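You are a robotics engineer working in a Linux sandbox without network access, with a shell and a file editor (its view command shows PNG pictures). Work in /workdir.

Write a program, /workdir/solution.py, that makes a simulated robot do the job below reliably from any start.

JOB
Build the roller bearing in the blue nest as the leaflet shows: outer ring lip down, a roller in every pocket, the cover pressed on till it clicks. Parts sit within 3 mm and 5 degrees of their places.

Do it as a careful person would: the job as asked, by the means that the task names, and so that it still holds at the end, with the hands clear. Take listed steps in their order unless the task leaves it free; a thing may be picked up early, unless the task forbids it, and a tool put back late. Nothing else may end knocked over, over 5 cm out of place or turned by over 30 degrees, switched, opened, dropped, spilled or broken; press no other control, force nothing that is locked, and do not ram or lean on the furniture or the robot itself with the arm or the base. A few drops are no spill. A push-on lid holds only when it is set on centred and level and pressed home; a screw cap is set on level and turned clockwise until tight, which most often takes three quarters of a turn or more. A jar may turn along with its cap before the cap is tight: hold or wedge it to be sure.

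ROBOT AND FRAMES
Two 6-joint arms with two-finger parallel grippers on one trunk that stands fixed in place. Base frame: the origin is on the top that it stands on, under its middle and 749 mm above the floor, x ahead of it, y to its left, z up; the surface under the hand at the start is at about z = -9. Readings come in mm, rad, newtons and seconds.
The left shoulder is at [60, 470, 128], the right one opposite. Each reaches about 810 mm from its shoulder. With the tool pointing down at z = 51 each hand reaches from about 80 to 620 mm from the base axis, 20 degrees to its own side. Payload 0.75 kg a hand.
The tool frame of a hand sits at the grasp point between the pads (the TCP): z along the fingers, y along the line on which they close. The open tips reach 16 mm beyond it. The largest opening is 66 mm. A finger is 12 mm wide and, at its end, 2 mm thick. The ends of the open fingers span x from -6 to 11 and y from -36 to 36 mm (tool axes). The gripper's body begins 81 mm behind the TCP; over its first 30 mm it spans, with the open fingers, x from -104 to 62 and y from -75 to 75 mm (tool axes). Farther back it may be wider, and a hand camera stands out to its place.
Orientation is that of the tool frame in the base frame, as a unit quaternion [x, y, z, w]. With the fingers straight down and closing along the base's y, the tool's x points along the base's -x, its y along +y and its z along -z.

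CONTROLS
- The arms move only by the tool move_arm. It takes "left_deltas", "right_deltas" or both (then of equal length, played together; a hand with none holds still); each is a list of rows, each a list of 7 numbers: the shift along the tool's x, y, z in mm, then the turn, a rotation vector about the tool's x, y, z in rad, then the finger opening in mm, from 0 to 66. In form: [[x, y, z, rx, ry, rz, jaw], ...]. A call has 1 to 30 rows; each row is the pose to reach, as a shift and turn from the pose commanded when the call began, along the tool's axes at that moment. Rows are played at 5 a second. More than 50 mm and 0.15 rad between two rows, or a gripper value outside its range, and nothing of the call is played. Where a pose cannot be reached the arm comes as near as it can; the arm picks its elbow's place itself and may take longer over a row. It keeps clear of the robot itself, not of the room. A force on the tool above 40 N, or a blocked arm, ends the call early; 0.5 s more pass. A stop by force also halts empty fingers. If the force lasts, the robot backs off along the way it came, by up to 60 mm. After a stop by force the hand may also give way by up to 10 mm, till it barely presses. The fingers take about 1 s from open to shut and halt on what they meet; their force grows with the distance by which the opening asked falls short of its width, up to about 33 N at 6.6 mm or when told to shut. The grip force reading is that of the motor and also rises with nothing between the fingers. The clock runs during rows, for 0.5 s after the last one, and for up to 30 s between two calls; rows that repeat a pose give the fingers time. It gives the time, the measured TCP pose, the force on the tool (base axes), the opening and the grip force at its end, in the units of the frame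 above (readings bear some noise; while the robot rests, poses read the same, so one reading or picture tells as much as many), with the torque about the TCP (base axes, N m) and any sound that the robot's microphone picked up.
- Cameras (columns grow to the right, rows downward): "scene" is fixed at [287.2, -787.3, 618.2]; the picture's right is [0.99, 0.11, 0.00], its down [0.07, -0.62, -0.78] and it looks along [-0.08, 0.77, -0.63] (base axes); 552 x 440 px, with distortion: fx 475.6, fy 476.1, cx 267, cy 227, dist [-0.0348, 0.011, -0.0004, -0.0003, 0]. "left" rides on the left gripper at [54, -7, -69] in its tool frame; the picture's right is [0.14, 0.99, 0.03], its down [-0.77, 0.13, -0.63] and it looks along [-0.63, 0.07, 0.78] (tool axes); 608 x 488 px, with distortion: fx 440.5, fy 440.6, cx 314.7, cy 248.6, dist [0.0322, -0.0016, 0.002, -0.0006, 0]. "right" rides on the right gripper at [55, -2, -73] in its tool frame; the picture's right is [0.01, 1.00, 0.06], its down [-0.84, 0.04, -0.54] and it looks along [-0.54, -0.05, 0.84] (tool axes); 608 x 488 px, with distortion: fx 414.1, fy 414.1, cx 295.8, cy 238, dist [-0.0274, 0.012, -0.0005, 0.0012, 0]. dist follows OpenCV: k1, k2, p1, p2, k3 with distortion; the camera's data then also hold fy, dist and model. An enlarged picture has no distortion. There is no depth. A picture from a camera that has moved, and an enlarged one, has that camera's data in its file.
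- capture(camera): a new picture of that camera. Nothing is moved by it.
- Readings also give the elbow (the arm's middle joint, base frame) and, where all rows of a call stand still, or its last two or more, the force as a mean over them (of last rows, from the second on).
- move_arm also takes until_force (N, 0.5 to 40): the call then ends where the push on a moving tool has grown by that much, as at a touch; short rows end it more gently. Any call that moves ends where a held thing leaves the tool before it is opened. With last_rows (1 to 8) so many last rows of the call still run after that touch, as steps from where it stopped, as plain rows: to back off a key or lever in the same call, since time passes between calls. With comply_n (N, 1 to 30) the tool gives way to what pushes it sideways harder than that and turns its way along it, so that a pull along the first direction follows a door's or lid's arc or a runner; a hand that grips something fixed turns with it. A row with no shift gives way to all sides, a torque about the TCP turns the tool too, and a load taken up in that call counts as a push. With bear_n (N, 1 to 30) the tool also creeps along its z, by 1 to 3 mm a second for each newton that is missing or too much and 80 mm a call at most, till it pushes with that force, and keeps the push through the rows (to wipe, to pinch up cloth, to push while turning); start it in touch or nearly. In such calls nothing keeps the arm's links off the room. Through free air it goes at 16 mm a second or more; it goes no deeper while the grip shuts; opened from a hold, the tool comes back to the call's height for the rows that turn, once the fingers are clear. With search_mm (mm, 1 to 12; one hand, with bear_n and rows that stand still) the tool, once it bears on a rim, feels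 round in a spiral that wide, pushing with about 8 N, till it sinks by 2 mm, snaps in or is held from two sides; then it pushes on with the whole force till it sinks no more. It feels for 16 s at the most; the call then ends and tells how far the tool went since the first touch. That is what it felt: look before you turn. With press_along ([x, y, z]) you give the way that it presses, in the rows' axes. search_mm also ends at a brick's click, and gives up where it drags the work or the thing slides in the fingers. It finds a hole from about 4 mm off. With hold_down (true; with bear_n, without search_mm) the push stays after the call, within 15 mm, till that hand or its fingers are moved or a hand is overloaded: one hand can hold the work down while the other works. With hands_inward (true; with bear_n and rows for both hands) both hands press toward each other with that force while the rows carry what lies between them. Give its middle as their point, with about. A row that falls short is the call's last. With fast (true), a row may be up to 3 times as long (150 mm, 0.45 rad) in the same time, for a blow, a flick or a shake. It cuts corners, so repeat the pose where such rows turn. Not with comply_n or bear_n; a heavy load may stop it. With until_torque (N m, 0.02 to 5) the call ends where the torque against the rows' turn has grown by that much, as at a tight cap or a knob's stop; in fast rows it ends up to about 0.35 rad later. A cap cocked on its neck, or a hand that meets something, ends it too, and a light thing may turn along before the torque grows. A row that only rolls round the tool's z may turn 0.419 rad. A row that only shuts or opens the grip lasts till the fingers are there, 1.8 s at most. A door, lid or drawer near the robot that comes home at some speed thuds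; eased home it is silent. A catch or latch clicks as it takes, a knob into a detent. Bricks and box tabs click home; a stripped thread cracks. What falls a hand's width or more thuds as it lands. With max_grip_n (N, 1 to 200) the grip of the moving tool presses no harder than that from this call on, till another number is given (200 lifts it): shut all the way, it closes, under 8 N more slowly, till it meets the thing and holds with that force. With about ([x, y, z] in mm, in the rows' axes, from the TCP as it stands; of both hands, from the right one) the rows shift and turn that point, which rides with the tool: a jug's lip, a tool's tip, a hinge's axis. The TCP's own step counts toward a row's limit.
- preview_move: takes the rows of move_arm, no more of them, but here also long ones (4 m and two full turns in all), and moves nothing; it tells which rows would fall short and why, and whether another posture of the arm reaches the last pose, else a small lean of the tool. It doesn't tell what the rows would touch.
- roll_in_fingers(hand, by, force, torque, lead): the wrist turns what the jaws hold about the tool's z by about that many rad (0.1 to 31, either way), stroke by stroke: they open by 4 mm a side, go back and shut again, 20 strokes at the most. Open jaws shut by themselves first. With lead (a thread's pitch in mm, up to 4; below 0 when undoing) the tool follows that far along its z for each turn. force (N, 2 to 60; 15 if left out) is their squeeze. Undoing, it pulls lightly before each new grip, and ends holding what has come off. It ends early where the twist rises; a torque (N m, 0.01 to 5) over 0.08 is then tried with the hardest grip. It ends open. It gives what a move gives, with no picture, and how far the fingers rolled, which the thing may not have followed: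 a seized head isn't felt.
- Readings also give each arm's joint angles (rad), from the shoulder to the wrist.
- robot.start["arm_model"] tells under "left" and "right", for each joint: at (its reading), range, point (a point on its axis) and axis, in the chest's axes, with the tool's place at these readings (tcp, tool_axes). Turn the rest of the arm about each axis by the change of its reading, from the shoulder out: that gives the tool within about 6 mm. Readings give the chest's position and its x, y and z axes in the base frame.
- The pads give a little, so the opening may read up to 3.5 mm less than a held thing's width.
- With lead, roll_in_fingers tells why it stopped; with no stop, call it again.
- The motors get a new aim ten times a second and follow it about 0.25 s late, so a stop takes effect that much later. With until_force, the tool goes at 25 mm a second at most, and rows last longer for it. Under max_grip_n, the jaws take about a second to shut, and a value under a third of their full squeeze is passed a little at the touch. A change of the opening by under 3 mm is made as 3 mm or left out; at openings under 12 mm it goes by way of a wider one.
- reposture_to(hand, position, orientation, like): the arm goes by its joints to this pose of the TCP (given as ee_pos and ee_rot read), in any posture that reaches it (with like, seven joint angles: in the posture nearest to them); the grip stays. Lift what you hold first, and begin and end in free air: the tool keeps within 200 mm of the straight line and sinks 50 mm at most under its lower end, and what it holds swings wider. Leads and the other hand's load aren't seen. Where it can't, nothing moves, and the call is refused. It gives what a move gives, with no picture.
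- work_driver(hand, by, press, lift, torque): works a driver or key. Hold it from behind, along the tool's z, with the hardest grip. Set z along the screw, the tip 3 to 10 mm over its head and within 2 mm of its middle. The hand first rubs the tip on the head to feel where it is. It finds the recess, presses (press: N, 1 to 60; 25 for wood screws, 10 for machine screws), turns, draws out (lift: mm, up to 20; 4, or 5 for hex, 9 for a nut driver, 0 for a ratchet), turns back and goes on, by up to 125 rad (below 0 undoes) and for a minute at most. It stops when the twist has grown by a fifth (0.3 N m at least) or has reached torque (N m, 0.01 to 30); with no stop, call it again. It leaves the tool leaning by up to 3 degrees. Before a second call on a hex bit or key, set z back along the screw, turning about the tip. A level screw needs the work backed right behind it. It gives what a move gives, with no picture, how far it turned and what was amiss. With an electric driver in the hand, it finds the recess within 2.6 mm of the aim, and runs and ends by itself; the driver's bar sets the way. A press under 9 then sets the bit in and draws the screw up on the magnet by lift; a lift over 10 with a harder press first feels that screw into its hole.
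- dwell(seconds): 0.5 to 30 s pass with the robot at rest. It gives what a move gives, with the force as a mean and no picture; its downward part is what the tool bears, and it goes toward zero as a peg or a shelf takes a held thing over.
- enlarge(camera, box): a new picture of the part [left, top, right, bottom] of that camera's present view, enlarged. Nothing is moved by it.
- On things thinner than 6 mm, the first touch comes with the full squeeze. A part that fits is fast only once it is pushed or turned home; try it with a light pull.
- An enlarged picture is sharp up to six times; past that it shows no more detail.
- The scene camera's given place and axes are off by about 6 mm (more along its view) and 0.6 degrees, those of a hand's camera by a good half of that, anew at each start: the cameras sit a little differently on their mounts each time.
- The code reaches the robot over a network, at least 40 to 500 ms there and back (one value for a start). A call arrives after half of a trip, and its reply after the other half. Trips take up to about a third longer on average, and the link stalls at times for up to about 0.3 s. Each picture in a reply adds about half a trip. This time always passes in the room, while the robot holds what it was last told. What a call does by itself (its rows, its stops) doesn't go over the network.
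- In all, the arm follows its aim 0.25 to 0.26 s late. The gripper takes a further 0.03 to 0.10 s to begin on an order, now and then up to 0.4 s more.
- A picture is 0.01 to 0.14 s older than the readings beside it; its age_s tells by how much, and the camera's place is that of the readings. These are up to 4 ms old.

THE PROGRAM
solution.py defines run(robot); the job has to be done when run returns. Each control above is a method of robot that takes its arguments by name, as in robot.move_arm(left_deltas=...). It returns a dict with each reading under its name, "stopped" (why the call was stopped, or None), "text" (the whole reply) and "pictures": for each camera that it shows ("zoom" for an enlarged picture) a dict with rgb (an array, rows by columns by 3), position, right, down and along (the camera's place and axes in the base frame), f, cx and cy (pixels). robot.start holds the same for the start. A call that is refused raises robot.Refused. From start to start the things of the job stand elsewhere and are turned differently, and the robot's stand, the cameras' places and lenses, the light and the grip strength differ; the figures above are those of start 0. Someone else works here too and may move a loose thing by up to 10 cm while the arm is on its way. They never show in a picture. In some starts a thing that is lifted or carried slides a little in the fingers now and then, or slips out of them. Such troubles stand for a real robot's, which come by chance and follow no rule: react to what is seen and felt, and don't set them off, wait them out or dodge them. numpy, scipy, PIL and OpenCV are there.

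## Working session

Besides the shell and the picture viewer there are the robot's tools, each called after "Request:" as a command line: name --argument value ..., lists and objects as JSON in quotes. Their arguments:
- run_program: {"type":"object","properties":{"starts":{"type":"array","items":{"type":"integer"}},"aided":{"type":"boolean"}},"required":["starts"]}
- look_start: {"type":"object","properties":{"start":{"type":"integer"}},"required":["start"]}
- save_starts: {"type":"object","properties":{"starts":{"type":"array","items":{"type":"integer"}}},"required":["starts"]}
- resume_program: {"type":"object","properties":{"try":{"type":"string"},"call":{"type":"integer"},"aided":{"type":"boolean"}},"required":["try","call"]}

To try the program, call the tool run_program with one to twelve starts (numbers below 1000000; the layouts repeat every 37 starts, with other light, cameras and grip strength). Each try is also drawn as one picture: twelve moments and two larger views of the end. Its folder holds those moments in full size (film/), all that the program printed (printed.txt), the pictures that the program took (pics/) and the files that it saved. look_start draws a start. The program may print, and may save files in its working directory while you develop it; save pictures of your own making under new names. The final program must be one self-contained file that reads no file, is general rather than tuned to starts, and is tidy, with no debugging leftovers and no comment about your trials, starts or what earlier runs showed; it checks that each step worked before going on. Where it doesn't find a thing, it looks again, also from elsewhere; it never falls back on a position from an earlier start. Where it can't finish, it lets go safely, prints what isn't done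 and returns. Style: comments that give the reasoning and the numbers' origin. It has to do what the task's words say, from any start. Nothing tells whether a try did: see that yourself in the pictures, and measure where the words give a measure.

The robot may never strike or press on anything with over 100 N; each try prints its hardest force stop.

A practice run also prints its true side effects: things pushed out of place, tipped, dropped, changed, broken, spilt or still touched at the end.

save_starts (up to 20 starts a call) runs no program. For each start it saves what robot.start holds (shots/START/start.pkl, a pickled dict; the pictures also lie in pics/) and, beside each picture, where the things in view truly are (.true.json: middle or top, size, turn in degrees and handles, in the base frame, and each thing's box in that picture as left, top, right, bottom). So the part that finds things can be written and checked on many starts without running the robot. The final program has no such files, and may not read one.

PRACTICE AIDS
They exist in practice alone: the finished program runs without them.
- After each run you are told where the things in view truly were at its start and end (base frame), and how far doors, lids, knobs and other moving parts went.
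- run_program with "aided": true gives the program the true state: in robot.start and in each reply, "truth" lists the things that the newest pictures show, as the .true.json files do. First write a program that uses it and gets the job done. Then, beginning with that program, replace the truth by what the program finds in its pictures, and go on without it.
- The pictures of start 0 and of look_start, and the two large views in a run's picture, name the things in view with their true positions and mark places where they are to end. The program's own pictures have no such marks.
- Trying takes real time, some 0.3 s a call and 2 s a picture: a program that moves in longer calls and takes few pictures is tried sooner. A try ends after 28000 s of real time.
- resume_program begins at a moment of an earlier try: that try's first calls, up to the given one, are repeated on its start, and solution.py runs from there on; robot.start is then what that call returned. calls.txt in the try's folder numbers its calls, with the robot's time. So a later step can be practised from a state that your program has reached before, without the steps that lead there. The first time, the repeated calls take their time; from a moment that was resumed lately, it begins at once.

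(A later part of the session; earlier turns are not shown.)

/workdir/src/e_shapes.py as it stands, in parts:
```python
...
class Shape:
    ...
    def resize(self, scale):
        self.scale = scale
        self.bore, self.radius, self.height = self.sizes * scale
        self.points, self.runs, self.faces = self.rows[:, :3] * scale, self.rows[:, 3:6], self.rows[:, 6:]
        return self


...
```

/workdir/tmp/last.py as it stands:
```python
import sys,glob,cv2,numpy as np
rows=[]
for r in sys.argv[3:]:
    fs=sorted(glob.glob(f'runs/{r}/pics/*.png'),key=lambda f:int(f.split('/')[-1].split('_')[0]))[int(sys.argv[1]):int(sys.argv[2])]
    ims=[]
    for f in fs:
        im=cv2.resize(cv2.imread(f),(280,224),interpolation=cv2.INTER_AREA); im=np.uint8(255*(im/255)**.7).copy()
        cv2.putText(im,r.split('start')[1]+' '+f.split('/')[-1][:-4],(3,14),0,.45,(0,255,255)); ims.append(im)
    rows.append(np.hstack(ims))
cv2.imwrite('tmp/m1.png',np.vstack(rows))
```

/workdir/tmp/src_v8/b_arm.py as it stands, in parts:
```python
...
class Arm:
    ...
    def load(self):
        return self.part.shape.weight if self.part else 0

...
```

Request:
run_program --starts '[4007,4013,4014,4015,4016,4017,4019,4021,4022,4028]'

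```text
start 4007: the program ran to its end; ended at 810 s after 497 calls; force stops 0; side effects: none; picture: runs/046_start4007/film.png
truly, at the start (base frame, mm): outer ring middle [225.0, 304.0, 9.0], turned 38.0 degrees; brass cage middle [205.0, 139.0, 6.0], turned 119.0 degrees; bearing roller middle [270.0, 49.0, 5.0], turned -152.0 degrees; bearing roller middle [428.0, -175.0, 5.0], turned -70.0 degrees; bearing roller middle [383.0, -340.0, 5.0], turned 70.0 degrees; bearing roller middle [408.0, -218.0, 5.0], turned 28.0 degrees; bearing roller middle [466.0, -246.0, 5.0], turned -125.0 degrees; bearing roller middle [321.0, -461.0, 5.0], turned 32.0 degrees; bearing roller middle [304.0, -65.0, 16.0], turned -43.0 degrees; bearing roller middle [206.0, -261.0, 5.0], turned 0.0 degrees; bearing roller middle [233.0, -481.0, 5.0], turned -53.0 degrees; inner ring middle [434.0, 8.0, 9.0], turned 39.0 degrees; brass cage cover middle [379.0, 272.0, 8.0], turned -104.0 degrees; roller holder middle [278.0, -309.0, 1.0], turned -91.0 degrees; wooden rest middle [374.0, 274.0, -1.0], turned -96.0 degrees; leaflet middle [604.0, -138.0, 127.0], turned -92.0 degrees
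truly, at the end (base frame, mm): outer ring middle [271.0, -59.0, 20.0], turned -14.0 degrees; brass cage middle [272.0, -59.0, 18.0], turned 114.0 degrees; bearing roller middle [307.0, -56.0, 19.0], turned 87.0 degrees; bearing roller middle [245.0, -83.0, 19.0], turned -60.0 degrees; bearing roller middle [236.0, -63.0, 19.0], turned 52.0 degrees; bearing roller middle [264.0, -95.0, 19.0], turned -44.0 degrees; bearing roller middle [298.0, -36.0, 19.0], turned 3.0 degrees; inner ring middle [272.0, -58.0, 20.0], turned 35.0 degrees; brass cage cover middle [272.0, -59.0, 34.0], turned -37.0 degrees; roller holder middle [278.0, -309.0, 1.0], turned -91.0 degrees
The bearing is built.

start 4013: the program ran to its end; ended at 1008 s after 579 calls; force stops 0; side effects: none; picture: runs/046_start4013/film.png
truly, at the start (base frame, mm): outer ring middle [182.0, 225.0, 10.0], turned -114.0 degrees; brass cage middle [446.0, -86.0, 8.0], turned -2.0 degrees; bearing roller middle [124.0, -239.0, 6.0], turned -163.0 degrees; bearing roller middle [318.0, -87.0, 6.0], turned 71.0 degrees; bearing roller middle [428.0, -176.0, 6.0], turned -53.0 degrees; bearing roller middle [191.0, -156.0, 6.0], turned -137.0 degrees; bearing roller middle [171.0, -277.0, 6.0], turned 19.0 degrees; bearing roller middle [293.0, -28.0, 18.0], turned -58.0 degrees; bearing roller middle [278.0, 21.0, 18.0], turned -32.0 degrees; bearing roller middle [291.0, 145.0, 6.0], turned 42.0 degrees; bearing roller middle [387.0, -20.0, 2.0], turned 84.0 degrees; bearing roller middle [401.0, -237.0, 6.0], turned 112.0 degrees; inner ring middle [140.0, 33.0, 10.0], turned -51.0 degrees; brass cage cover middle [389.0, 328.0, 9.0], turned 129.0 degrees; roller holder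 middle [304.0, -240.0, 2.0], turned 95.0 degrees; wooden rest middle [383.0, 330.0, 1.0], turned -87.0 degrees
truly, at the end (base frame, mm): outer ring middle [294.0, 14.0, 22.0], turned -80.0 degrees; brass cage middle [294.0, 14.0, 20.0], turned 16.0 degrees; bearing roller middle [259.0, 4.0, 21.0], turned -170.0 degrees; bearing roller middle [293.0, -22.0, 21.0], turned 80.0 degrees; bearing roller middle [260.0, 27.0, 21.0], turned -35.0 degrees; bearing roller middle [328.0, 2.0, 21.0], turned -145.0 degrees; bearing roller middle [315.0, -16.0, 21.0], turned 27.0 degrees; bearing roller middle [316.0, 42.0, 21.0], turned 47.0 degrees; bearing roller middle [328.0, 24.0, 21.0], turned -45.0 degrees; bearing roller middle [272.0, -15.0, 21.0], turned 149.0 degrees; inner ring middle [294.0, 14.0, 22.0], turned -22.0 degrees; brass cage cover middle [294.0, 14.0, 36.0], turned 110.0 degrees; wooden rest middle [384.0, 330.0, 1.0], turned -87.0 degrees; roller holder middle [304.0, -240.0, 2.0], turned 95.0 degrees
The bearing is built.

start 4014: the program ran to its end; ended at 775 s after 487 calls; force stops 0; side effects: none; picture: runs/046_start4014/film.png
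truly, at the start (base frame, mm): outer ring middle [76.0, 168.0, 9.0], turned 115.0 degrees; brass cage middle [474.0, 244.0, 7.0], turned 98.0 degrees; bearing roller middle [359.0, 9.0, 5.0], turned 126.0 degrees; bearing roller middle [371.0, 68.0, 5.0], turned 32.0 degrees; bearing roller middle [354.0, -45.0, 5.0], turned 36.0 degrees; bearing roller middle [277.0, -362.0, 5.0], turned 46.0 degrees; bearing roller middle [437.0, -210.0, 5.0], turned -77.0 degrees; bearing roller middle [91.0, 61.0, 5.0], turned -147.0 degrees; bearing roller middle [66.0, -160.0, 5.0], turned 99.0 degrees; bearing roller middle [344.0, -111.0, 5.0], turned -13.0 degrees; bearing roller middle [118.0, -210.0, 5.0], turned -174.0 degrees; bearing roller middle [131.0, -55.0, 5.0], turned 93.0 degrees; inner ring middle [197.0, 335.0, 9.0], turned 136.0 degrees; brass cage cover middle [362.0, 261.0, 7.0], turned 110.0 degrees; wooden rest middle [363.0, 265.0, -1.0], turned -89.0 degrees; roller holder middle [272.0, -210.0, 1.0], turned -85.0 degrees
truly, at the end (base frame, mm): outer ring middle [241.0, 38.0, 20.0], turned 128.0 degrees; brass cage middle [241.0, 37.0, 18.0], turned 74.0 degrees; bearing roller middle [251.0, 71.0, 20.0], turned 109.0 degrees; bearing roller middle [206.0, 36.0, 20.0], turned 13.0 degrees; bearing roller middle [253.0, 4.0, 20.0], turned 47.0 degrees; bearing roller middle [269.0, 59.0, 20.0], turned 92.0 degrees; bearing roller middle [271.0, 17.0, 20.0], turned -54.0 degrees; bearing roller middle [212.0, 57.0, 20.0], turned 133.0 degrees; bearing roller middle [231.0, 3.0, 20.0], turned 75.0 degrees; bearing roller middle [277.0, 38.0, 20.0], turned -10.0 degrees; bearing roller middle [213.0, 16.0, 20.0], turned -168.0 degrees; bearing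 roller middle [229.0, 70.0, 20.0], turned 122.0 degrees; inner ring middle [241.0, 38.0, 20.0], turned 121.0 degrees; brass cage cover middle [241.0, 37.0, 34.0], turned 124.0 degrees; wooden rest middle [362.0, 265.0, -1.0], turned -89.0 degrees; roller holder middle [272.0, -210.0, 1.0], turned -85.0 degrees
The bearing is built.

start 4015: the program ran to its end; ended at 842 s after 450 calls; force stops 0; side effects: none; picture: runs/046_start4015/film.png
truly, at the start (base frame, mm): outer ring middle [268.0, 236.0, 11.0], turned -78.0 degrees; brass cage middle [307.0, 479.0, 8.0], turned -10.0 degrees; bearing roller middle [230.0, 98.0, 7.0], turned -138.0 degrees; bearing roller middle [428.0, -240.0, 7.0], turned -116.0 degrees; bearing roller middle [408.0, -84.0, 7.0], turned -70.0 degrees; bearing roller middle [143.0, -138.0, 7.0], turned 61.0 degrees; bearing roller middle [164.0, -7.0, 7.0], turned -166.0 degrees; bearing roller middle [406.0, 191.0, 7.0], turned 98.0 degrees; bearing roller middle [468.0, 140.0, 7.0], turned -145.0 degrees; bearing roller middle [250.0, -10.0, 11.0], turned -77.0 degrees; bearing roller middle [448.0, 61.0, 7.0], turned 100.0 degrees; bearing roller middle [457.0, -66.0, 7.0], turned -66.0 degrees; inner ring middle [474.0, 252.0, 11.0], turned 168.0 degrees; brass cage cover middle [480.0, 376.0, 8.0], turned 96.0 degrees; roller holder middle [303.0, -178.0, 3.0], turned -93.0 degrees; wooden rest middle [481.0, 379.0, 1.0], turned -102.0 degrees
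truly, at the end (base frame, mm): outer ring middle [306.0, 72.0, 23.0], turned -81.0 degrees; brass cage middle [306.0, 72.0, 20.0], turned -62.0 degrees; bearing roller middle [271.0, 65.0, 22.0], turned 157.0 degrees; bearing roller middle [338.0, 56.0, 22.0], turned -82.0 degrees; bearing roller middle [301.0, 37.0, 22.0], turned -51.0 degrees; bearing roller middle [281.0, 47.0, 22.0], turned 51.0 degrees; bearing roller middle [311.0, 107.0, 22.0], turned -144.0 degrees; bearing roller middle [274.0, 87.0, 22.0], turned 71.0 degrees; bearing roller middle [330.0, 98.0, 22.0], turned -148.0 degrees; bearing roller middle [341.0, 78.0, 22.0], turned -54.0 degrees; bearing roller middle [290.0, 103.0, 22.0], turned 87.0 degrees; bearing roller middle [323.0, 40.0, 22.0], turned -46.0 degrees; inner ring middle [307.0, 72.0, 23.0], turned 143.0 degrees; brass cage cover middle [306.0, 72.0, 36.0], turned 151.0 degrees; wooden rest middle [481.0, 379.0, 1.0], turned -102.0 degrees; roller holder middle [303.0, -178.0, 3.0], turned -93.0 degrees
The bearing is built.

start 4016: the program ran to its end; ended at 816 s after 541 calls; force stops 0; side effects: none; picture: runs/046_start4016/film.png
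truly, at the start (base frame, mm): outer ring middle [140.0, 78.0, 7.0], turned -59.0 degrees; brass cage middle [132.0, 224.0, 5.0], turned -61.0 degrees; bearing roller middle [198.0, -275.0, 3.0], turned 137.0 degrees; bearing roller middle [378.0, -178.0, -1.0], turned 58.0 degrees; bearing roller middle [442.0, -157.0, 3.0], turned 116.0 degrees; bearing roller middle [185.0, -236.0, 3.0], turned 90.0 degrees; bearing roller middle [211.0, -179.0, -1.0], turned -92.0 degrees; bearing roller middle [379.0, 4.0, 3.0], turned 90.0 degrees; bearing roller middle [318.0, -163.0, 15.0], turned 178.0 degrees; bearing roller middle [395.0, -151.0, 3.0], turned -114.0 degrees; bearing roller middle [451.0, -304.0, 3.0], turned -79.0 degrees; bearing roller middle [388.0, -203.0, 3.0], turned 32.0 degrees; inner ring middle [412.0, -60.0, 7.0], turned 146.0 degrees; brass cage cover middle [371.0, 240.0, 5.0], turned 50.0 degrees; roller holder middle [312.0, -340.0, -1.0], turned -87.0 degrees; leaflet middle [587.0, -60.0, 125.0], turned -86.0 degrees
truly, at the end (base frame, mm): outer ring middle [284.0, -97.0, 19.0], turned -45.0 degrees; brass cage middle [284.0, -98.0, 16.0], turned -47.0 degrees; bearing roller middle [280.0, -63.0, 18.0], turned 143.0 degrees; bearing roller middle [302.0, -66.0, 18.0], turned -109.0 degrees; bearing roller middle [249.0, -91.0, 18.0], turned 119.0 degrees; bearing roller middle [319.0, -104.0, 18.0], turned 91.0 degrees; bearing roller middle [309.0, -124.0, 18.0], turned 94.0 degrees; bearing roller middle [267.0, -129.0, 18.0], turned 140.0 degrees; bearing roller middle [251.0, -113.0, 18.0], turned -100.0 degrees; bearing roller middle [260.0, -72.0, 18.0], turned -86.0 degrees; bearing roller middle [289.0, -133.0, 18.0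], turned 27.0 degrees; inner ring middle [285.0, -98.0, 19.0], turned 147.0 degrees; brass cage cover middle [284.0, -98.0, 32.0], turned -54.0 degrees; roller holder middle [312.0, -340.0, -1.0], turned -87.0 degrees; wooden rest middle [367.0, 239.0, -3.0], turned -131.0 degrees
A step failed: the lying roller is not where it was seen.
The bearing is built.

start 4017: the program ran to its end; ended at 875 s after 504 calls; force stops 0; side effects: none; picture: runs/046_start4017/film.png
truly, at the start (base frame, mm): outer ring middle [205.0, 235.0, 10.0], turned 94.0 degrees; brass cage middle [185.0, 67.0, 8.0], turned -30.0 degrees; bearing roller middle [263.0, -509.0, 6.0], turned 129.0 degrees; bearing roller middle [97.0, -117.0, 6.0], turned -65.0 degrees; bearing roller middle [460.0, 13.0, 6.0], turned 178.0 degrees; bearing roller middle [423.0, -228.0, 6.0], turned -158.0 degrees; bearing roller middle [359.0, -164.0, 6.0], turned 52.0 degrees; bearing roller middle [446.0, -30.0, 6.0], turned 61.0 degrees; bearing roller middle [379.0, -278.0, 6.0], turned 179.0 degrees; bearing roller middle [175.0, -94.0, 6.0], turned 139.0 degrees; bearing roller middle [496.0, -454.0, 6.0], turned -111.0 degrees; bearing roller middle [459.0, -342.0, 6.0], turned -114.0 degrees; inner ring middle [351.0, 88.0, 10.0], turned -7.0 degrees; brass cage cover middle [468.0, 210.0, 9.0], turned -117.0 degrees; roller holder middle [292.0, -304.0, 2.0], turned -49.0 degrees; wooden rest middle [472.0, 210.0, 0.0], turned -131.0 degrees
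truly, at the end (base frame, mm): outer ring middle [307.0, -51.0, 22.0], turned 115.0 degrees; brass cage middle [307.0, -51.0, 19.0], turned -10.0 degrees; bearing roller middle [323.0, -20.0, 21.0], turned -129.0 degrees; bearing roller middle [338.0, -36.0, 21.0], turned 73.0 degrees; bearing roller middle [272.0, -45.0, 21.0], turned -151.0 degrees; bearing roller middle [342.0, -57.0, 21.0], turned 130.0 degrees; bearing roller middle [275.0, -67.0, 21.0], turned -97.0 degrees; inner ring middle [306.0, -53.0, 22.0], turned -23.0 degrees; brass cage cover middle [307.0, -51.0, 35.0], turned 166.0 degrees; roller holder middle [292.0, -304.0, 2.0], turned -49.0 degrees; wooden rest middle [471.0, 208.0, 0.0], turned -133.0 degrees
The bearing is built.

start 4019: the program ran to its end; ended at 713 s after 469 calls; force stops 0; side effects: none; picture: runs/046_start4019/film.png
truly, at the start (base frame, mm): outer ring middle [369.0, 414.0, 13.0], turned -103.0 degrees; brass cage middle [124.0, 164.0, 11.0], turned -149.0 degrees; bearing roller middle [441.0, -264.0, 9.0], turned 77.0 degrees; bearing roller middle [285.0, 43.0, 21.0], turned -113.0 degrees; bearing roller middle [179.0, -188.0, 9.0], turned -23.0 degrees; bearing roller middle [371.0, -232.0, 9.0], turned 126.0 degrees; bearing roller middle [119.0, -224.0, 9.0], turned -139.0 degrees; bearing roller middle [215.0, -366.0, 9.0], turned 155.0 degrees; bearing roller middle [153.0, 50.0, 9.0], turned -11.0 degrees; bearing roller middle [339.0, 101.0, 21.0], turned -131.0 degrees; bearing roller middle [220.0, 16.0, 21.0], turned 105.0 degrees; bearing roller middle [435.0, -142.0, 9.0], turned -69.0 degrees; inner ring middle [441.0, -3.0, 13.0], turned -81.0 degrees; brass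 cage cover middle [474.0, 252.0, 13.0], turned 75.0 degrees; roller holder middle [268.0, -194.0, 6.0], turned -97.0 degrees; wooden rest middle [475.0, 251.0, 4.0], turned -102.0 degrees
truly, at the end (base frame, mm): outer ring middle [287.0, 60.0, 24.0], turned -144.0 degrees; brass cage middle [288.0, 60.0, 22.0], turned -142.0 degrees; bearing roller middle [322.0, 62.0, 24.0], turned -21.0 degrees; bearing roller middle [261.0, 39.0, 24.0], turned 163.0 degrees; bearing roller middle [253.0, 58.0, 24.0], turned -140.0 degrees; bearing roller middle [314.0, 81.0, 24.0], turned 25.0 degrees; inner ring middle [287.0, 60.0, 24.0], turned -91.0 degrees; brass cage cover middle [288.0, 60.0, 37.0], turned 103.0 degrees; roller holder middle [268.0, -194.0, 6.0], turned -97.0 degrees; wooden rest middle [475.0, 251.0, 4.0], turned -102.0 degrees
The bearing is built.

start 4021: the program ran to its end; ended at 871 s after 488 calls; force stops 0; side effects: none; picture: runs/046_start4021/film.png
truly, at the start (base frame, mm): outer ring middle [199.0, 352.0, 10.0], turned -42.0 degrees; brass cage middle [252.0, 141.0, 7.0], turned -154.0 degrees; bearing roller middle [319.0, 2.0, 17.0], turned -154.0 degrees; bearing roller middle [173.0, -12.0, 6.0], turned 12.0 degrees; bearing roller middle [202.0, -428.0, 6.0], turned -138.0 degrees; bearing roller middle [181.0, -105.0, 6.0], turned 158.0 degrees; bearing roller middle [280.0, -113.0, 6.0], turned -142.0 degrees; bearing roller middle [408.0, -140.0, 6.0], turned 110.0 degrees; bearing roller middle [425.0, 60.0, 6.0], turned 12.0 degrees; bearing roller middle [467.0, -135.0, 6.0], turned 115.0 degrees; bearing roller middle [116.0, -215.0, 6.0], turned -39.0 degrees; bearing roller middle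 [181.0, -57.0, 6.0], turned -57.0 degrees; inner ring middle [441.0, -47.0, 10.0], turned 163.0 degrees; brass cage cover middle [496.0, 265.0, 8.0], turned 93.0 degrees; roller holder middle [333.0, -251.0, 2.0], turned -88.0 degrees; wooden rest middle [492.0, 266.0, 0.0], turned -79.0 degrees
truly, at the end (base frame, mm): outer ring middle [314.0, -1.0, 21.0], turned -4.0 degrees; brass cage middle [314.0, -1.0, 19.0], turned -146.0 degrees; bearing roller middle [304.0, 32.0, 20.0], turned -130.0 degrees; bearing roller middle [302.0, -33.0, 20.0], turned 153.0 degrees; bearing roller middle [342.0, 18.0, 20.0], turned 139.0 degrees; bearing roller middle [347.0, -3.0, 20.0], turned -136.0 degrees; bearing roller middle [285.0, -20.0, 20.0], turned 113.0 degrees; bearing roller middle [287.0, 20.0, 20.0], turned -18.0 degrees; bearing roller middle [323.0, -34.0, 20.0], turned 133.0 degrees; bearing roller middle [280.0, 0.0, 20.0], turned -39.0 degrees; bearing roller middle [340.0, -22.0, 20.0], turned -70.0 degrees; inner ring middle [314.0, -1.0, 21.0], turned -180.0 degrees; brass cage cover middle [314.0, -1.0, 34.0], turned 104.0 degrees; roller holder middle [333.0, -251.0, 2.0], turned -88.0 degrees; wooden rest middle [491.0, 266.0, 0.0], turned -79.0 degrees
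The bearing is built.

start 4022: the program ran to its end; ended at 766 s after 471 calls; force stops 0; side effects: none; picture: runs/046_start4022/film.png
truly, at the start (base frame, mm): outer ring middle [391.0, 425.0, 9.0], turned -105.0 degrees; brass cage middle [356.0, 209.0, 7.0], turned -78.0 degrees; bearing roller middle [267.0, 52.0, 17.0], turned -122.0 degrees; bearing roller middle [106.0, -172.0, 5.0], turned -73.0 degrees; bearing roller middle [410.0, -83.0, 5.0], turned 134.0 degrees; bearing roller middle [31.0, -250.0, 5.0], turned -46.0 degrees; bearing roller middle [148.0, -218.0, 5.0], turned -42.0 degrees; bearing roller middle [392.0, 29.0, 5.0], turned -108.0 degrees; bearing roller middle [373.0, -185.0, 5.0], turned 100.0 degrees; bearing roller middle [165.0, 89.0, 5.0], turned 101.0 degrees; bearing roller middle [106.0, 32.0, 5.0], turned 29.0 degrees; bearing roller middle [176.0, -93.0, 5.0], turned -56.0 degrees; inner ring middle [128.0, 262.0, 9.0], turned -27.0 degrees; brass cage cover middle [530.0, 319.0, 8.0], turned -119.0 degrees; roller holder middle [262.0, -174.0, 2.0], turned -96.0 degrees; leaflet middle [573.0, -26.0, 127.0], turned -95.0 degrees
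truly, at the end (base frame, mm): outer ring middle [282.0, 70.0, 21.0], turned -165.0 degrees; brass cage middle [281.0, 70.0, 18.0], turned -108.0 degrees; bearing roller middle [271.0, 103.0, 20.0], turned -117.0 degrees; bearing roller middle [292.0, 36.0, 20.0], turned -76.0 degrees; bearing roller middle [253.0, 50.0, 20.0], turned 159.0 degrees; bearing roller middle [316.0, 70.0, 20.0], turned -77.0 degrees; bearing roller middle [309.0, 49.0, 20.0], turned -44.0 degrees; bearing roller middle [254.0, 90.0, 20.0], turned -132.0 degrees; bearing roller middle [270.0, 37.0, 20.0], turned 129.0 degrees; bearing roller middle [246.0, 70.0, 20.0], turned 109.0 degrees; bearing roller middle [293.0, 103.0, 20.0], turned -16.0 degrees; bearing roller middle [310.0, 90.0, 20.0], turned -27.0 degrees; inner ring middle [282.0, 70.0, 21.0], turned -20.0 degrees; brass cage cover middle [281.0, 70.0, 34.0], turned 124.0 degrees; roller holder middle [262.0, -174.0, 2.0], turned -96.0 degrees; wooden rest middle [527.0, 316.0, 0.0], turned -126.0 degrees
The bearing is built.

start 4028: the program ran to its end; ended at 690 s after 453 calls; force stops 0; side effects: none; picture: runs/046_start4028/film.png
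truly, at the start (base frame, mm): outer ring middle [203.0, 186.0, 11.0], turned -76.0 degrees; brass cage middle [224.0, 295.0, 9.0], turned -69.0 degrees; bearing roller middle [115.0, -37.0, 7.0], turned 65.0 degrees; bearing roller middle [446.0, -370.0, 7.0], turned 120.0 degrees; bearing roller middle [108.0, -135.0, 7.0], turned -18.0 degrees; bearing roller middle [421.0, -146.0, 7.0], turned 152.0 degrees; bearing roller middle [198.0, -139.0, 7.0], turned -53.0 degrees; bearing roller middle [388.0, -181.0, 7.0], turned 89.0 degrees; bearing roller middle [401.0, 96.0, 7.0], turned -114.0 degrees; bearing roller middle [438.0, 49.0, 7.0], turned -74.0 degrees; bearing roller middle [437.0, -38.0, 7.0], turned 35.0 degrees; inner ring middle [411.0, 159.0, 11.0], turned -64.0 degrees; brass cage cover middle [363.0, 339.0, 11.0], turned -116.0 degrees; wooden rest middle [366.0, 342.0, 2.0], turned -88.0 degrees; roller holder middle [315.0, -204.0, 3.0], turned -85.0 degrees; leaflet middle [632.0, 40.0, 135.0], turned -93.0 degrees
truly, at the end (base frame, mm): outer ring middle [282.0, 44.0, 23.0], turned -70.0 degrees; brass cage middle [282.0, 43.0, 21.0], turned -90.0 degrees; bearing roller middle [302.0, 72.0, 22.0], turned -162.0 degrees; bearing roller middle [247.0, 54.0, 22.0], turned 146.0 degrees; bearing roller middle [316.0, 32.0, 22.0], turned 173.0 degrees; bearing roller middle [282.0, 8.0, 22.0], turned -29.0 degrees; bearing roller middle [303.0, 14.0, 22.0], turned 154.0 degrees; bearing roller middle [316.0, 55.0, 22.0], turned -51.0 degrees; bearing roller middle [248.0, 32.0, 22.0], turned 114.0 degrees; bearing roller middle [282.0, 79.0, 22.0], turned -126.0 degrees; bearing roller middle [261.0, 72.0, 22.0], turned -89.0 degrees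; bearing roller middle [261.0, 14.0, 22.0], turned 60.0 degrees; inner ring middle [283.0, 43.0, 23.0], turned -85.0 degrees; brass cage cover middle [282.0, 43.0, 37.0], turned -96.0 degrees; wooden rest middle [367.0, 342.0, 2.0], turned -88.0 degrees; roller holder middle [315.0, -204.0, 3.0], turned -85.0 degrees
The bearing is built.
```

```bash
cd /workdir && python3 tmp/ver.py 046
```

```text
(no output)
```

View /workdir/tmp/m1.png

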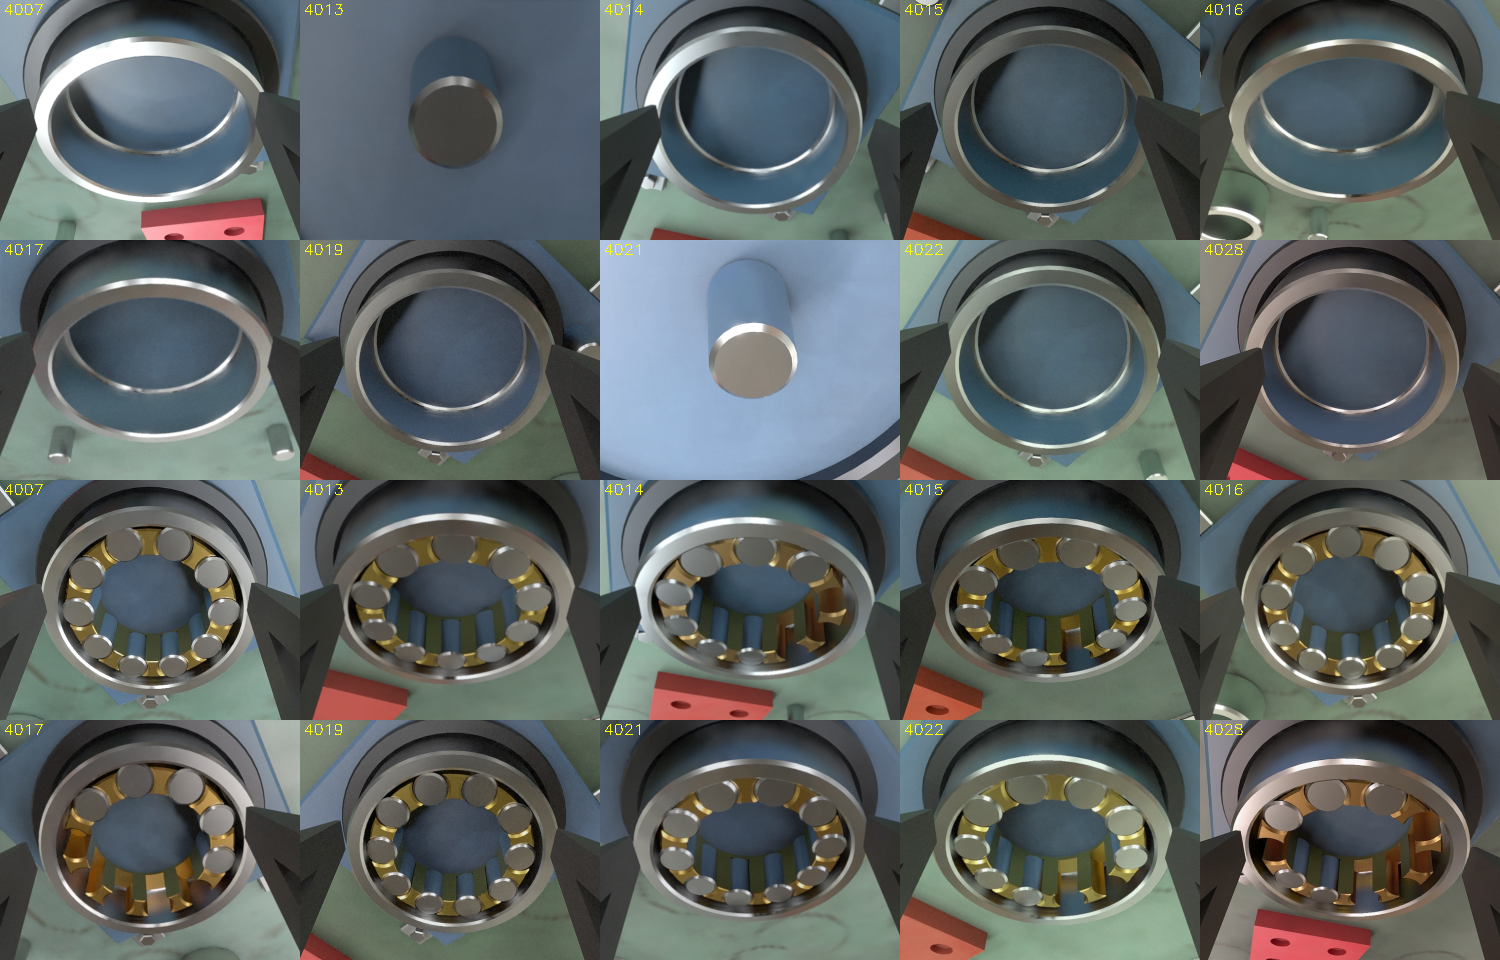

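```bash
cd /workdir && python3 tmp/last.py -9 -3 046_start4014 046_start4015 046_start4017 046_start4022 046_start4028 && cp tmp/m1.png tmp/m2.png && python3 - <<'E'
import glob,cv2,numpy as np,json
rows=[]
for r in ('4013','4021'):
    fs=sorted(glob.glob(f'runs/046_start{r}/pics/*.png'),key=lambda f:int(f.split('/')[-1].split('_')[0]))[49:]
    fs=[f for f in fs if 'zoom' in f and json.load(open(f[:-3]+'json'))['position'][2]<215][:6]
    rows.append(np.hstack([cv2.putText(np.uint8(255*(cv2.resize(cv2.imread(f),(280,224),interpolation=cv2.INTER_AREA)/255)**.7).copy(),r+' '+f.split('/')[-1][:-4],(3,14),0,.45,(0,255,255)) for f in fs]))
cv2.imwrite('tmp/m1.png',np.vstack([cv2.imread('tmp/m2.png')]+rows))
E
```

```text
(no output)
```

View /workdir/tmp/m1.png

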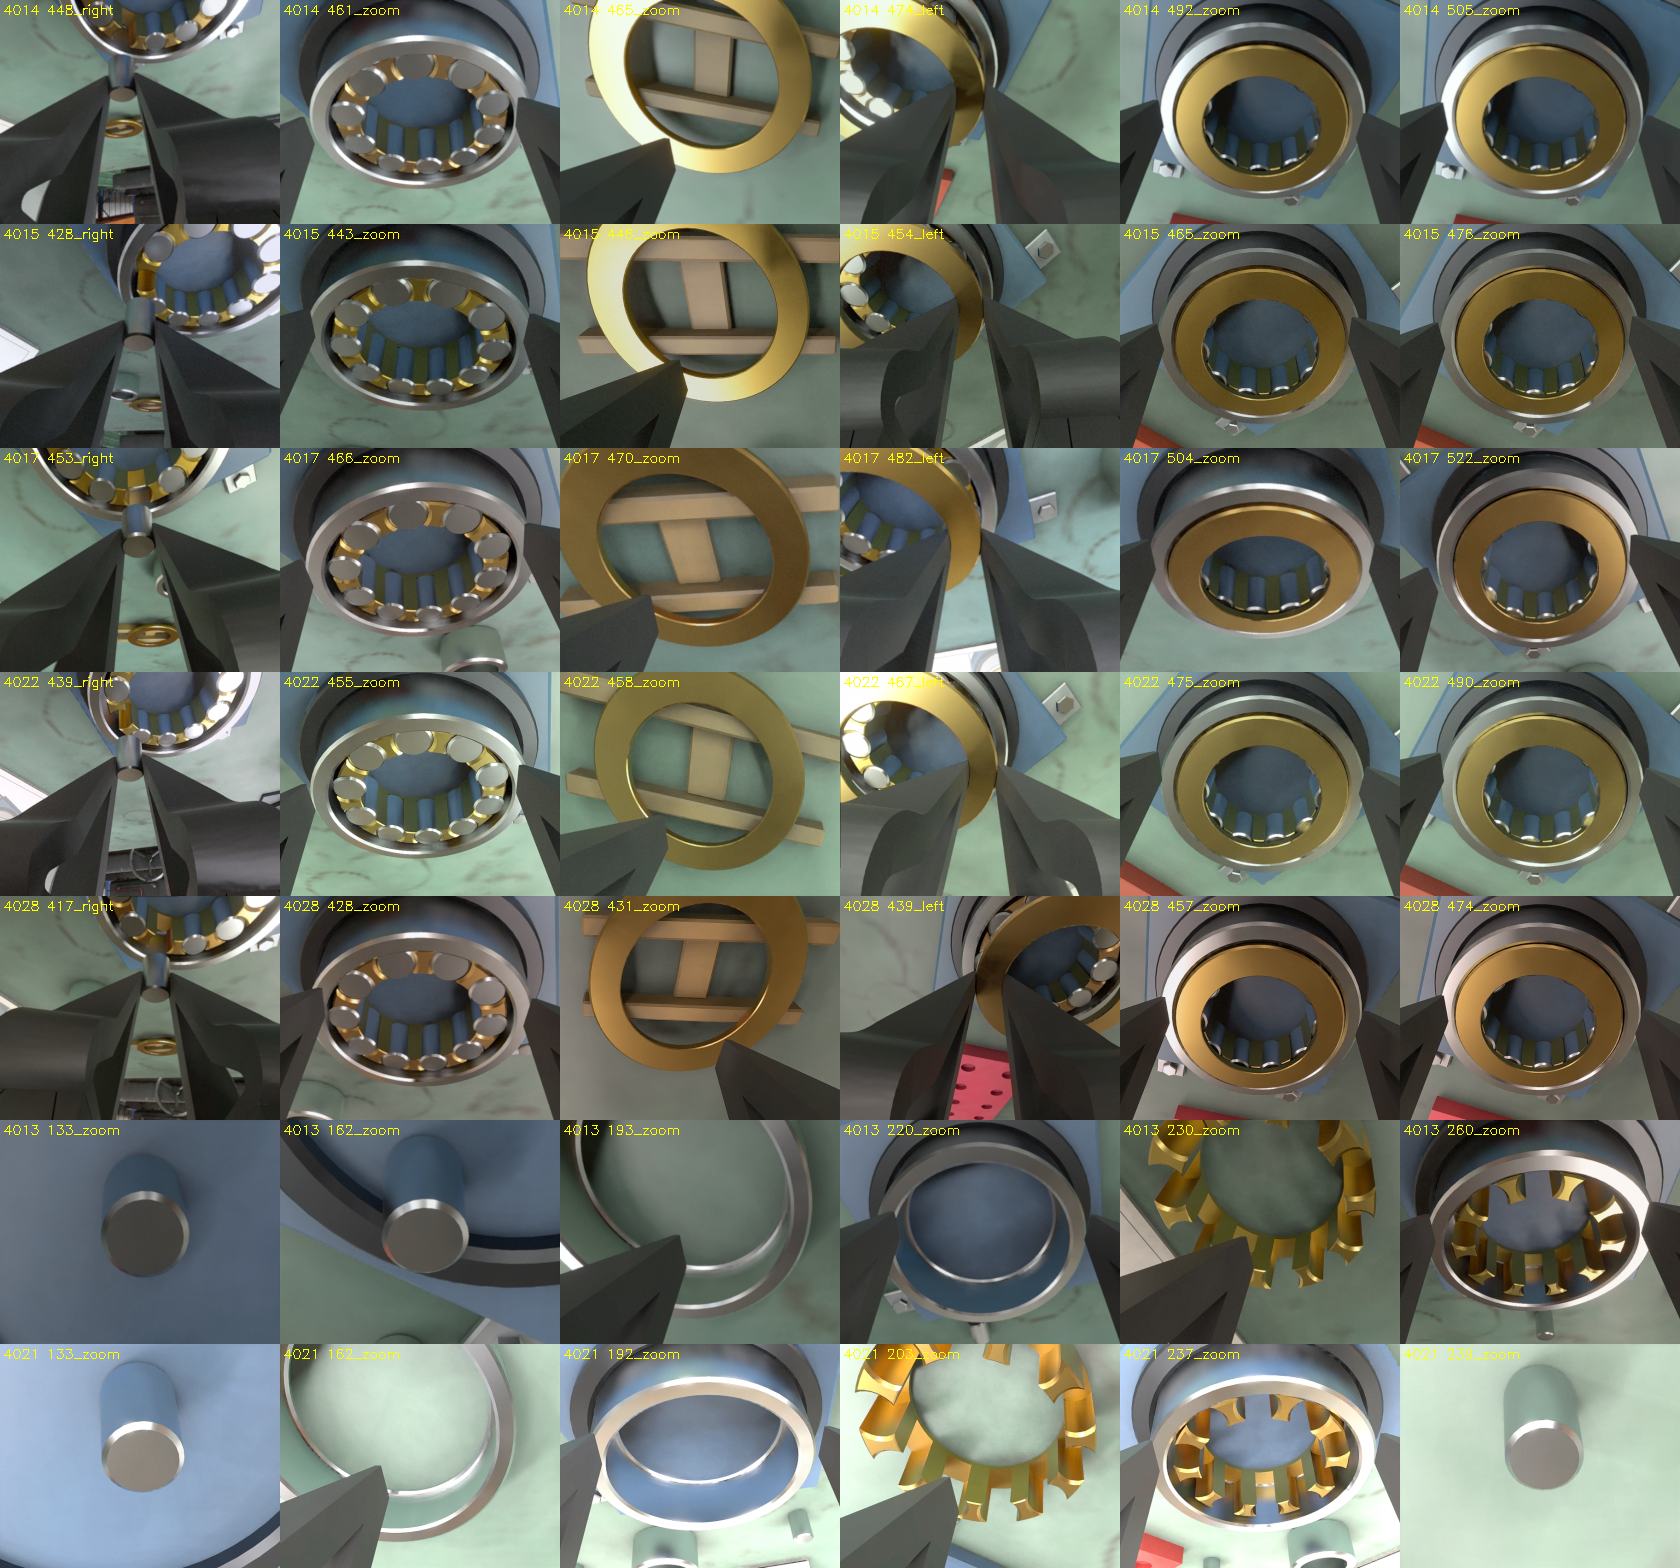

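Request:
run_program --starts '[5000,5001,5002,5007,5008,5011,5017,5019,5022,5023]'

```text
start 5000: the program ran to its end; ended at 753 s after 427 calls; force stops 0; side effects: none; picture: runs/047_start5000/film.png
truly, at the start (base frame, mm): 
truly, at the end (base frame, mm): 
The bearing is built.

start 5001: the program ran to its end; ended at 768 s after 493 calls; force stops 0; side effects: none; picture: runs/047_start5001/film.png
truly, at the start (base frame, mm): outer ring middle [17.0, 162.0, 7.0], turned -74.0 degrees; brass cage middle [-72.0, 329.0, 5.0], turned -1.0 degrees; bearing roller middle [248.0, -197.0, 13.0], turned 155.0 degrees; bearing roller middle [369.0, 120.0, 3.0], turned 35.0 degrees; bearing roller middle [187.0, 83.0, 15.0], turned -110.0 degrees; bearing roller middle [332.0, -224.0, 3.0], turned -113.0 degrees; bearing roller middle [392.0, -189.0, 3.0], turned -29.0 degrees; bearing roller middle [85.0, 66.0, 3.0], turned -134.0 degrees; bearing roller middle [55.0, -214.0, 3.0], turned 144.0 degrees; bearing roller middle [320.0, -107.0, 3.0], turned 68.0 degrees; bearing roller middle [314.0, 19.0, 3.0], turned -73.0 degrees; bearing roller middle [338.0, -22.0, 3.0], turned -41.0 degrees; inner ring middle [215.0, 205.0, 7.0], turned 28.0 degrees; brass cage cover middle [435.0, 227.0, 5.0], turned 43.0 degrees; leaflet middle [543.0, -125.0, 118.0], turned -76.0 degrees; roller holder middle [223.0, -200.0, -1.0], turned -81.0 degrees
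truly, at the end (base frame, mm): outer ring middle [206.0, 43.0, 19.0], turned -49.0 degrees; brass cage middle [206.0, 43.0, 16.0], turned 59.0 degrees; bearing roller middle [188.0, 13.0, 18.0], turned 179.0 degrees; bearing roller middle [183.0, 70.0, 18.0], turned 35.0 degrees; bearing roller middle [203.0, 79.0, 18.0], turned -108.0 degrees; bearing roller middle [209.0, 8.0, 18.0], turned -80.0 degrees; bearing roller middle [230.0, 16.0, 18.0], turned -4.0 degrees; bearing roller middle [171.0, 51.0, 18.0], turned 170.0 degrees; bearing roller middle [174.0, 29.0, 18.0], turned 136.0 degrees; bearing roller middle [239.0, 57.0, 18.0], turned 86.0 degrees; bearing roller middle [225.0, 74.0, 18.0], turned -79.0 degrees; bearing roller middle [241.0, 35.0, 18.0], turned -23.0 degrees; inner ring middle [207.0, 43.0, 19.0], turned 13.0 degrees; brass cage cover middle [206.0, 43.0, 32.0], turned -95.0 degrees; roller holder middle [222.0, -201.0, -1.0], turned -81.0 degrees; wooden rest middle [434.0, 232.0, -3.0], turned -129.0 degrees
The bearing is built.

start 5002: the program ran to its end; ended at 955 s after 582 calls; force stops 0; side effects: none; picture: runs/047_start5002/film.png
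truly, at the start (base frame, mm): outer ring middle [29.0, 226.0, 5.0], turned -165.0 degrees; brass cage middle [188.0, 262.0, 3.0], turned -114.0 degrees; bearing roller middle [135.0, -40.0, -2.0], turned -11.0 degrees; bearing roller middle [334.0, 182.0, 2.0], turned -34.0 degrees; bearing roller middle [355.0, -91.0, 2.0], turned 145.0 degrees; bearing roller middle [224.0, -340.0, 2.0], turned 154.0 degrees; bearing roller middle [28.0, -332.0, 2.0], turned -134.0 degrees; bearing roller middle [279.0, -230.0, 2.0], turned -8.0 degrees; bearing roller middle [202.0, 150.0, -2.0], turned -10.0 degrees; bearing roller middle [40.0, -130.0, 2.0], turned -4.0 degrees; bearing roller middle [187.0, 25.0, 13.0], turned -76.0 degrees; bearing roller middle [335.0, 44.0, 2.0], turned -173.0 degrees; inner ring middle [333.0, -18.0, 5.0], turned 165.0 degrees; brass cage cover middle [338.0, 342.0, 4.0], turned -70.0 degrees; roller holder middle [172.0, -227.0, -2.0], turned -92.0 degrees; leaflet middle [554.0, 57.0, 115.0], turned -106.0 degrees
truly, at the end (base frame, mm): outer ring middle [202.0, 62.0, 17.0], turned -135.0 degrees; brass cage middle [202.0, 62.0, 15.0], turned -136.0 degrees; bearing roller middle [226.0, 85.0, 16.0], turned 129.0 degrees; bearing roller middle [187.0, 92.0, 16.0], turned -70.0 degrees; bearing roller middle [168.0, 57.0, 16.0], turned 93.0 degrees; bearing roller middle [217.0, 31.0, 16.0], turned -27.0 degrees; bearing roller middle [235.0, 66.0, 16.0], turned 151.0 degrees; bearing roller middle [232.0, 46.0, 16.0], turned -43.0 degrees; bearing roller middle [172.0, 78.0, 16.0], turned -66.0 degrees; inner ring middle [202.0, 61.0, 17.0], turned -179.0 degrees; brass cage cover middle [202.0, 62.0, 30.0], turned -97.0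 degrees; wooden rest middle [343.0, 342.0, -4.0], turned -53.0 degrees; roller holder middle [172.0, -227.0, -2.0], turned -92.0 degrees
A step failed: the fingers did not close on the roller.
The bearing is built.

start 5007: the program ran to its end; ended at 806 s after 457 calls; force stops 0; side effects: none; picture: runs/047_start5007/film.png
truly, at the start (base frame, mm): 
truly, at the end (base frame, mm): 
A step failed: the outer ring is not where it was seen.
The bearing is built.

start 5008: the program ran to its end; ended at 883 s after 551 calls; force stops 0; side effects: none; picture: runs/047_start5008/film.png
truly, at the start (base frame, mm): outer ring middle [323.0, 210.0, 16.0], turned -99.0 degrees; brass cage middle [393.0, 80.0, 13.0], turned 11.0 degrees; bearing roller middle [241.0, 98.0, 23.0], turned -65.0 degrees; bearing roller middle [175.0, -276.0, 12.0], turned -51.0 degrees; bearing roller middle [378.0, -45.0, 12.0], turned 84.0 degrees; bearing roller middle [314.0, 19.0, 23.0], turned 109.0 degrees; bearing roller middle [164.0, -143.0, 12.0], turned -9.0 degrees; bearing roller middle [152.0, 12.0, 12.0], turned -123.0 degrees; bearing roller middle [253.0, 63.0, 23.0], turned -25.0 degrees; bearing roller middle [287.0, 43.0, 23.0], turned -104.0 degrees; bearing roller middle [91.0, 59.0, 12.0], turned -153.0 degrees; bearing roller middle [174.0, -239.0, 12.0], turned 150.0 degrees; inner ring middle [120.0, 298.0, 16.0], turned 90.0 degrees; brass cage cover middle [307.0, 407.0, 14.0], turned -118.0 degrees; roller holder middle [282.0, -179.0, 8.0], turned -93.0 degrees; leaflet middle [569.0, -91.0, 137.0], turned -84.0 degrees
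truly, at the end (base frame, mm): outer ring middle [256.0, 67.0, 27.0], turned -117.0 degrees; brass cage middle [256.0, 67.0, 25.0], turned 29.0 degrees; bearing roller middle [249.0, 102.0, 26.0], turned -73.0 degrees; bearing roller middle [263.0, 32.0, 26.0], turned -50.0 degrees; bearing roller middle [241.0, 35.0, 26.0], turned 101.0 degrees; bearing roller middle [220.0, 72.0, 26.0], turned 103.0 degrees; bearing roller middle [292.0, 62.0, 26.0], turned -14.0 degrees; bearing roller middle [224.0, 50.0, 26.0], turned -98.0 degrees; bearing roller middle [271.0, 100.0, 26.0], turned -25.0 degrees; bearing roller middle [230.0, 92.0, 26.0], turned -90.0 degrees; bearing roller middle [288.0, 85.0, 26.0], turned 115.0 degrees; bearing roller middle [282.0, 42.0, 26.0], turned 148.0 degrees; inner ring middle [255.0, 67.0, 27.0], turned 88.0 degrees; brass cage cover middle [256.0, 67.0, 41.0], turned 127.0 degrees; roller holder middle [282.0, -179.0, 8.0], turned -93.0 degrees
The bearing is built.

start 5011: the program ran to its end; ended at 884 s after 429 calls; force stops 0; side effects: none; picture: runs/047_start5011/film.png
truly, at the start (base frame, mm): 
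truly, at the end (base frame, mm): 
The bearing is built.

start 5017: the program ran to its end; ended at 719 s after 469 calls; force stops 0; side effects: none; picture: runs/047_start5017/film.png
truly, at the start (base frame, mm): 
truly, at the end (base frame, mm): 
The bearing is built.

start 5019: the program ran to its end; ended at 807 s after 521 calls; force stops 0; side effects: none; picture: runs/047_start5019/film.png
truly, at the start (base frame, mm): 
truly, at the end (base frame, mm): 
A step failed: the fingers did not close on the roller.
The bearing is built.

start 5022: the program ran to its end; ended at 861 s after 508 calls; force stops 0; side effects: none; picture: runs/047_start5022/film.png
truly, at the start (base frame, mm): outer ring middle [401.0, 156.0, 9.0], turned -98.0 degrees; brass cage middle [157.0, 339.0, 7.0], turned 43.0 degrees; bearing roller middle [163.0, 133.0, 5.0], turned -49.0 degrees; bearing roller middle [156.0, -263.0, 5.0], turned 56.0 degrees; bearing roller middle [447.0, -39.0, 5.0], turned 53.0 degrees; bearing roller middle [163.0, -103.0, 5.0], turned -150.0 degrees; bearing roller middle [367.0, -84.0, 5.0], turned 51.0 degrees; bearing roller middle [407.0, -167.0, 5.0], turned -111.0 degrees; bearing roller middle [346.0, -125.0, 5.0], turned -43.0 degrees; bearing roller middle [351.0, -200.0, 5.0], turned 142.0 degrees; bearing roller middle [65.0, -58.0, 5.0], turned 21.0 degrees; bearing roller middle [319.0, -388.0, 5.0], turned 153.0 degrees; inner ring middle [385.0, 23.0, 9.0], turned -90.0 degrees; brass cage cover middle [324.0, 313.0, 8.0], turned -68.0 degrees; roller holder middle [262.0, -222.0, 1.0], turned -90.0 degrees; leaflet middle [595.0, 19.0, 125.0], turned -97.0 degrees
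truly, at the end (base frame, mm): outer ring middle [252.0, 29.0, 20.0], turned -137.0 degrees; brass cage middle [252.0, 29.0, 18.0], turned -6.0 degrees; bearing roller middle [218.0, 33.0, 19.0], turned 52.0 degrees; bearing roller middle [286.0, 25.0, 19.0], turned 79.0 degrees; bearing roller middle [278.0, 5.0, 19.0], turned -149.0 degrees; bearing roller middle [259.0, -5.0, 19.0], turned 78.0 degrees; bearing roller middle [238.0, -3.0, 19.0], turned -87.0 degrees; bearing roller middle [282.0, 46.0, 19.0], turned -35.0 degrees; bearing roller middle [266.0, 60.0, 19.0], turned -18.0 degrees; bearing roller middle [222.0, 11.0, 19.0], turned -158.0 degrees; inner ring middle [252.0, 28.0, 20.0], turned -108.0 degrees; brass cage cover middle [252.0, 29.0, 33.0], turned -73.0 degrees; wooden rest middle [329.0, 315.0, 0.0], turned -70.0 degrees; roller holder middle [262.0, -222.0, 1.0], turned -90.0 degrees
A step failed: the outer ring is not where it was seen.
The bearing is built.

start 5023: the program ran to its end; ended at 1357 s after 846 calls; force stops 0; side effects: none; picture: runs/047_start5023/film.png
truly, at the start (base frame, mm): outer ring middle [222.0, 187.0, 15.0], turned 172.0 degrees; brass cage middle [201.0, 299.0, 13.0], turned 142.0 degrees; bearing roller middle [422.0, -461.0, 11.0], turned -29.0 degrees; bearing roller middle [430.0, -51.0, 11.0], turned -75.0 degrees; bearing roller middle [443.0, -300.0, 11.0], turned 111.0 degrees; bearing roller middle [66.0, -270.0, 11.0], turned 22.0 degrees; bearing roller middle [334.0, -512.0, 11.0], turned -7.0 degrees; bearing roller middle [287.0, 62.0, 11.0], turned -171.0 degrees; bearing roller middle [283.0, 19.0, 7.0], turned 90.0 degrees; bearing roller middle [172.0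, -79.0, 7.0], turned -89.0 degrees; bearing roller middle [194.0, -257.0, 11.0], turned 37.0 degrees; bearing roller middle [383.0, -71.0, 11.0], turned 60.0 degrees; inner ring middle [415.0, -116.0, 15.0], turned -15.0 degrees; brass cage cover middle [464.0, 183.0, 14.0], turned 117.0 degrees; wooden rest middle [463.0, 187.0, 5.0], turned -57.0 degrees; leaflet middle [582.0, -99.0, 139.0], turned -89.0 degrees
truly, at the end (base frame, mm): outer ring middle [270.0, -64.0, 27.0], turned 133.0 degrees; brass cage middle [270.0, -64.0, 25.0], turned 76.0 degrees; bearing roller middle [297.0, -41.0, 26.0], turned 25.0 degrees; bearing roller middle [239.0, -45.0, 26.0], turned 137.0 degrees; bearing roller middle [233.0, -66.0, 26.0], turned 137.0 degrees; bearing roller middle [242.0, -87.0, 26.0], turned -23.0 degrees; bearing roller middle [300.0, -82.0, 26.0], turned 63.0 degrees; bearing roller middle [256.0, -30.0, 26.0], turned -172.0 degrees; bearing roller middle [306.0, -61.0, 26.0], turned -63.0 degrees; bearing roller middle [278.0, -28.0, 26.0], turned 67.0 degrees; bearing roller middle [284.0, -97.0, 26.0], turned 48.0 degrees; bearing roller middle [261.0, -99.0, 26.0], turned 112.0 degrees; inner ring middle [269.0, -64.0, 27.0], turned 8.0 degrees; brass cage cover middle [270.0, -64.0, 41.0], turned 77.0 degrees; roller holder middle [296.0, -315.0, 7.0], turned -91.0 degrees; wooden rest middle [463.0, 188.0, 5.0], turned -57.0 degrees
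A step failed: the cage is not where it was seen.
A step failed: the roller slipped out of the fingers.
A step failed: the roller slipped out of the fingers.
The bearing is built.
```

```bash
cd /workdir && python3 - <<'E'
import glob,cv2,numpy as np,json
def pics(r): return sorted(glob.glob(f'runs/047_start{r}/pics/*.png'),key=lambda f:int(f.split('/')[-1].split('_')[0]))
def tile(f,r,w=280): return cv2.putText(np.uint8(255*(cv2.resize(cv2.imread(f),(w,w*4//5),interpolation=cv2.INTER_AREA)/255)**.7).copy(),r+' '+f.split('/')[-1][:-4],(3,14),0,.45,(0,255,255))
R='5000 5001 5002 5007 5008 5011 5017 5019 5022 5023'.split()
rows=[np.hstack([tile(pics(r)[k],r,320) for r in R[i:i+5]]) for i in (0,5) for k in (-8,-1)]
cv2.imwrite('tmp/m1.png',np.vstack(rows))
rows=[]
for r in('5002','5019'):
    fs=pics(r); z=[json.load(open(f[:-3]+'json'))['position'][2] for f in fs]
    k=[i for i in range(53,len(fs)-6) if z[i-1]<240 and min(z[i:i+6])>240]; print(r,k)
    k=[i for i in k if z[i+6]<240][-1]
    rows+= [np.hstack([tile(f,r,420) for f in fs[k-1:k+3]]),np.hstack([tile(f,r,420) for f in fs[k+3:k+7]])]
cv2.imwrite('tmp/m2.png',np.vstack(rows))
E
```

```text
5002 [53, 90]
5019 [83]
```

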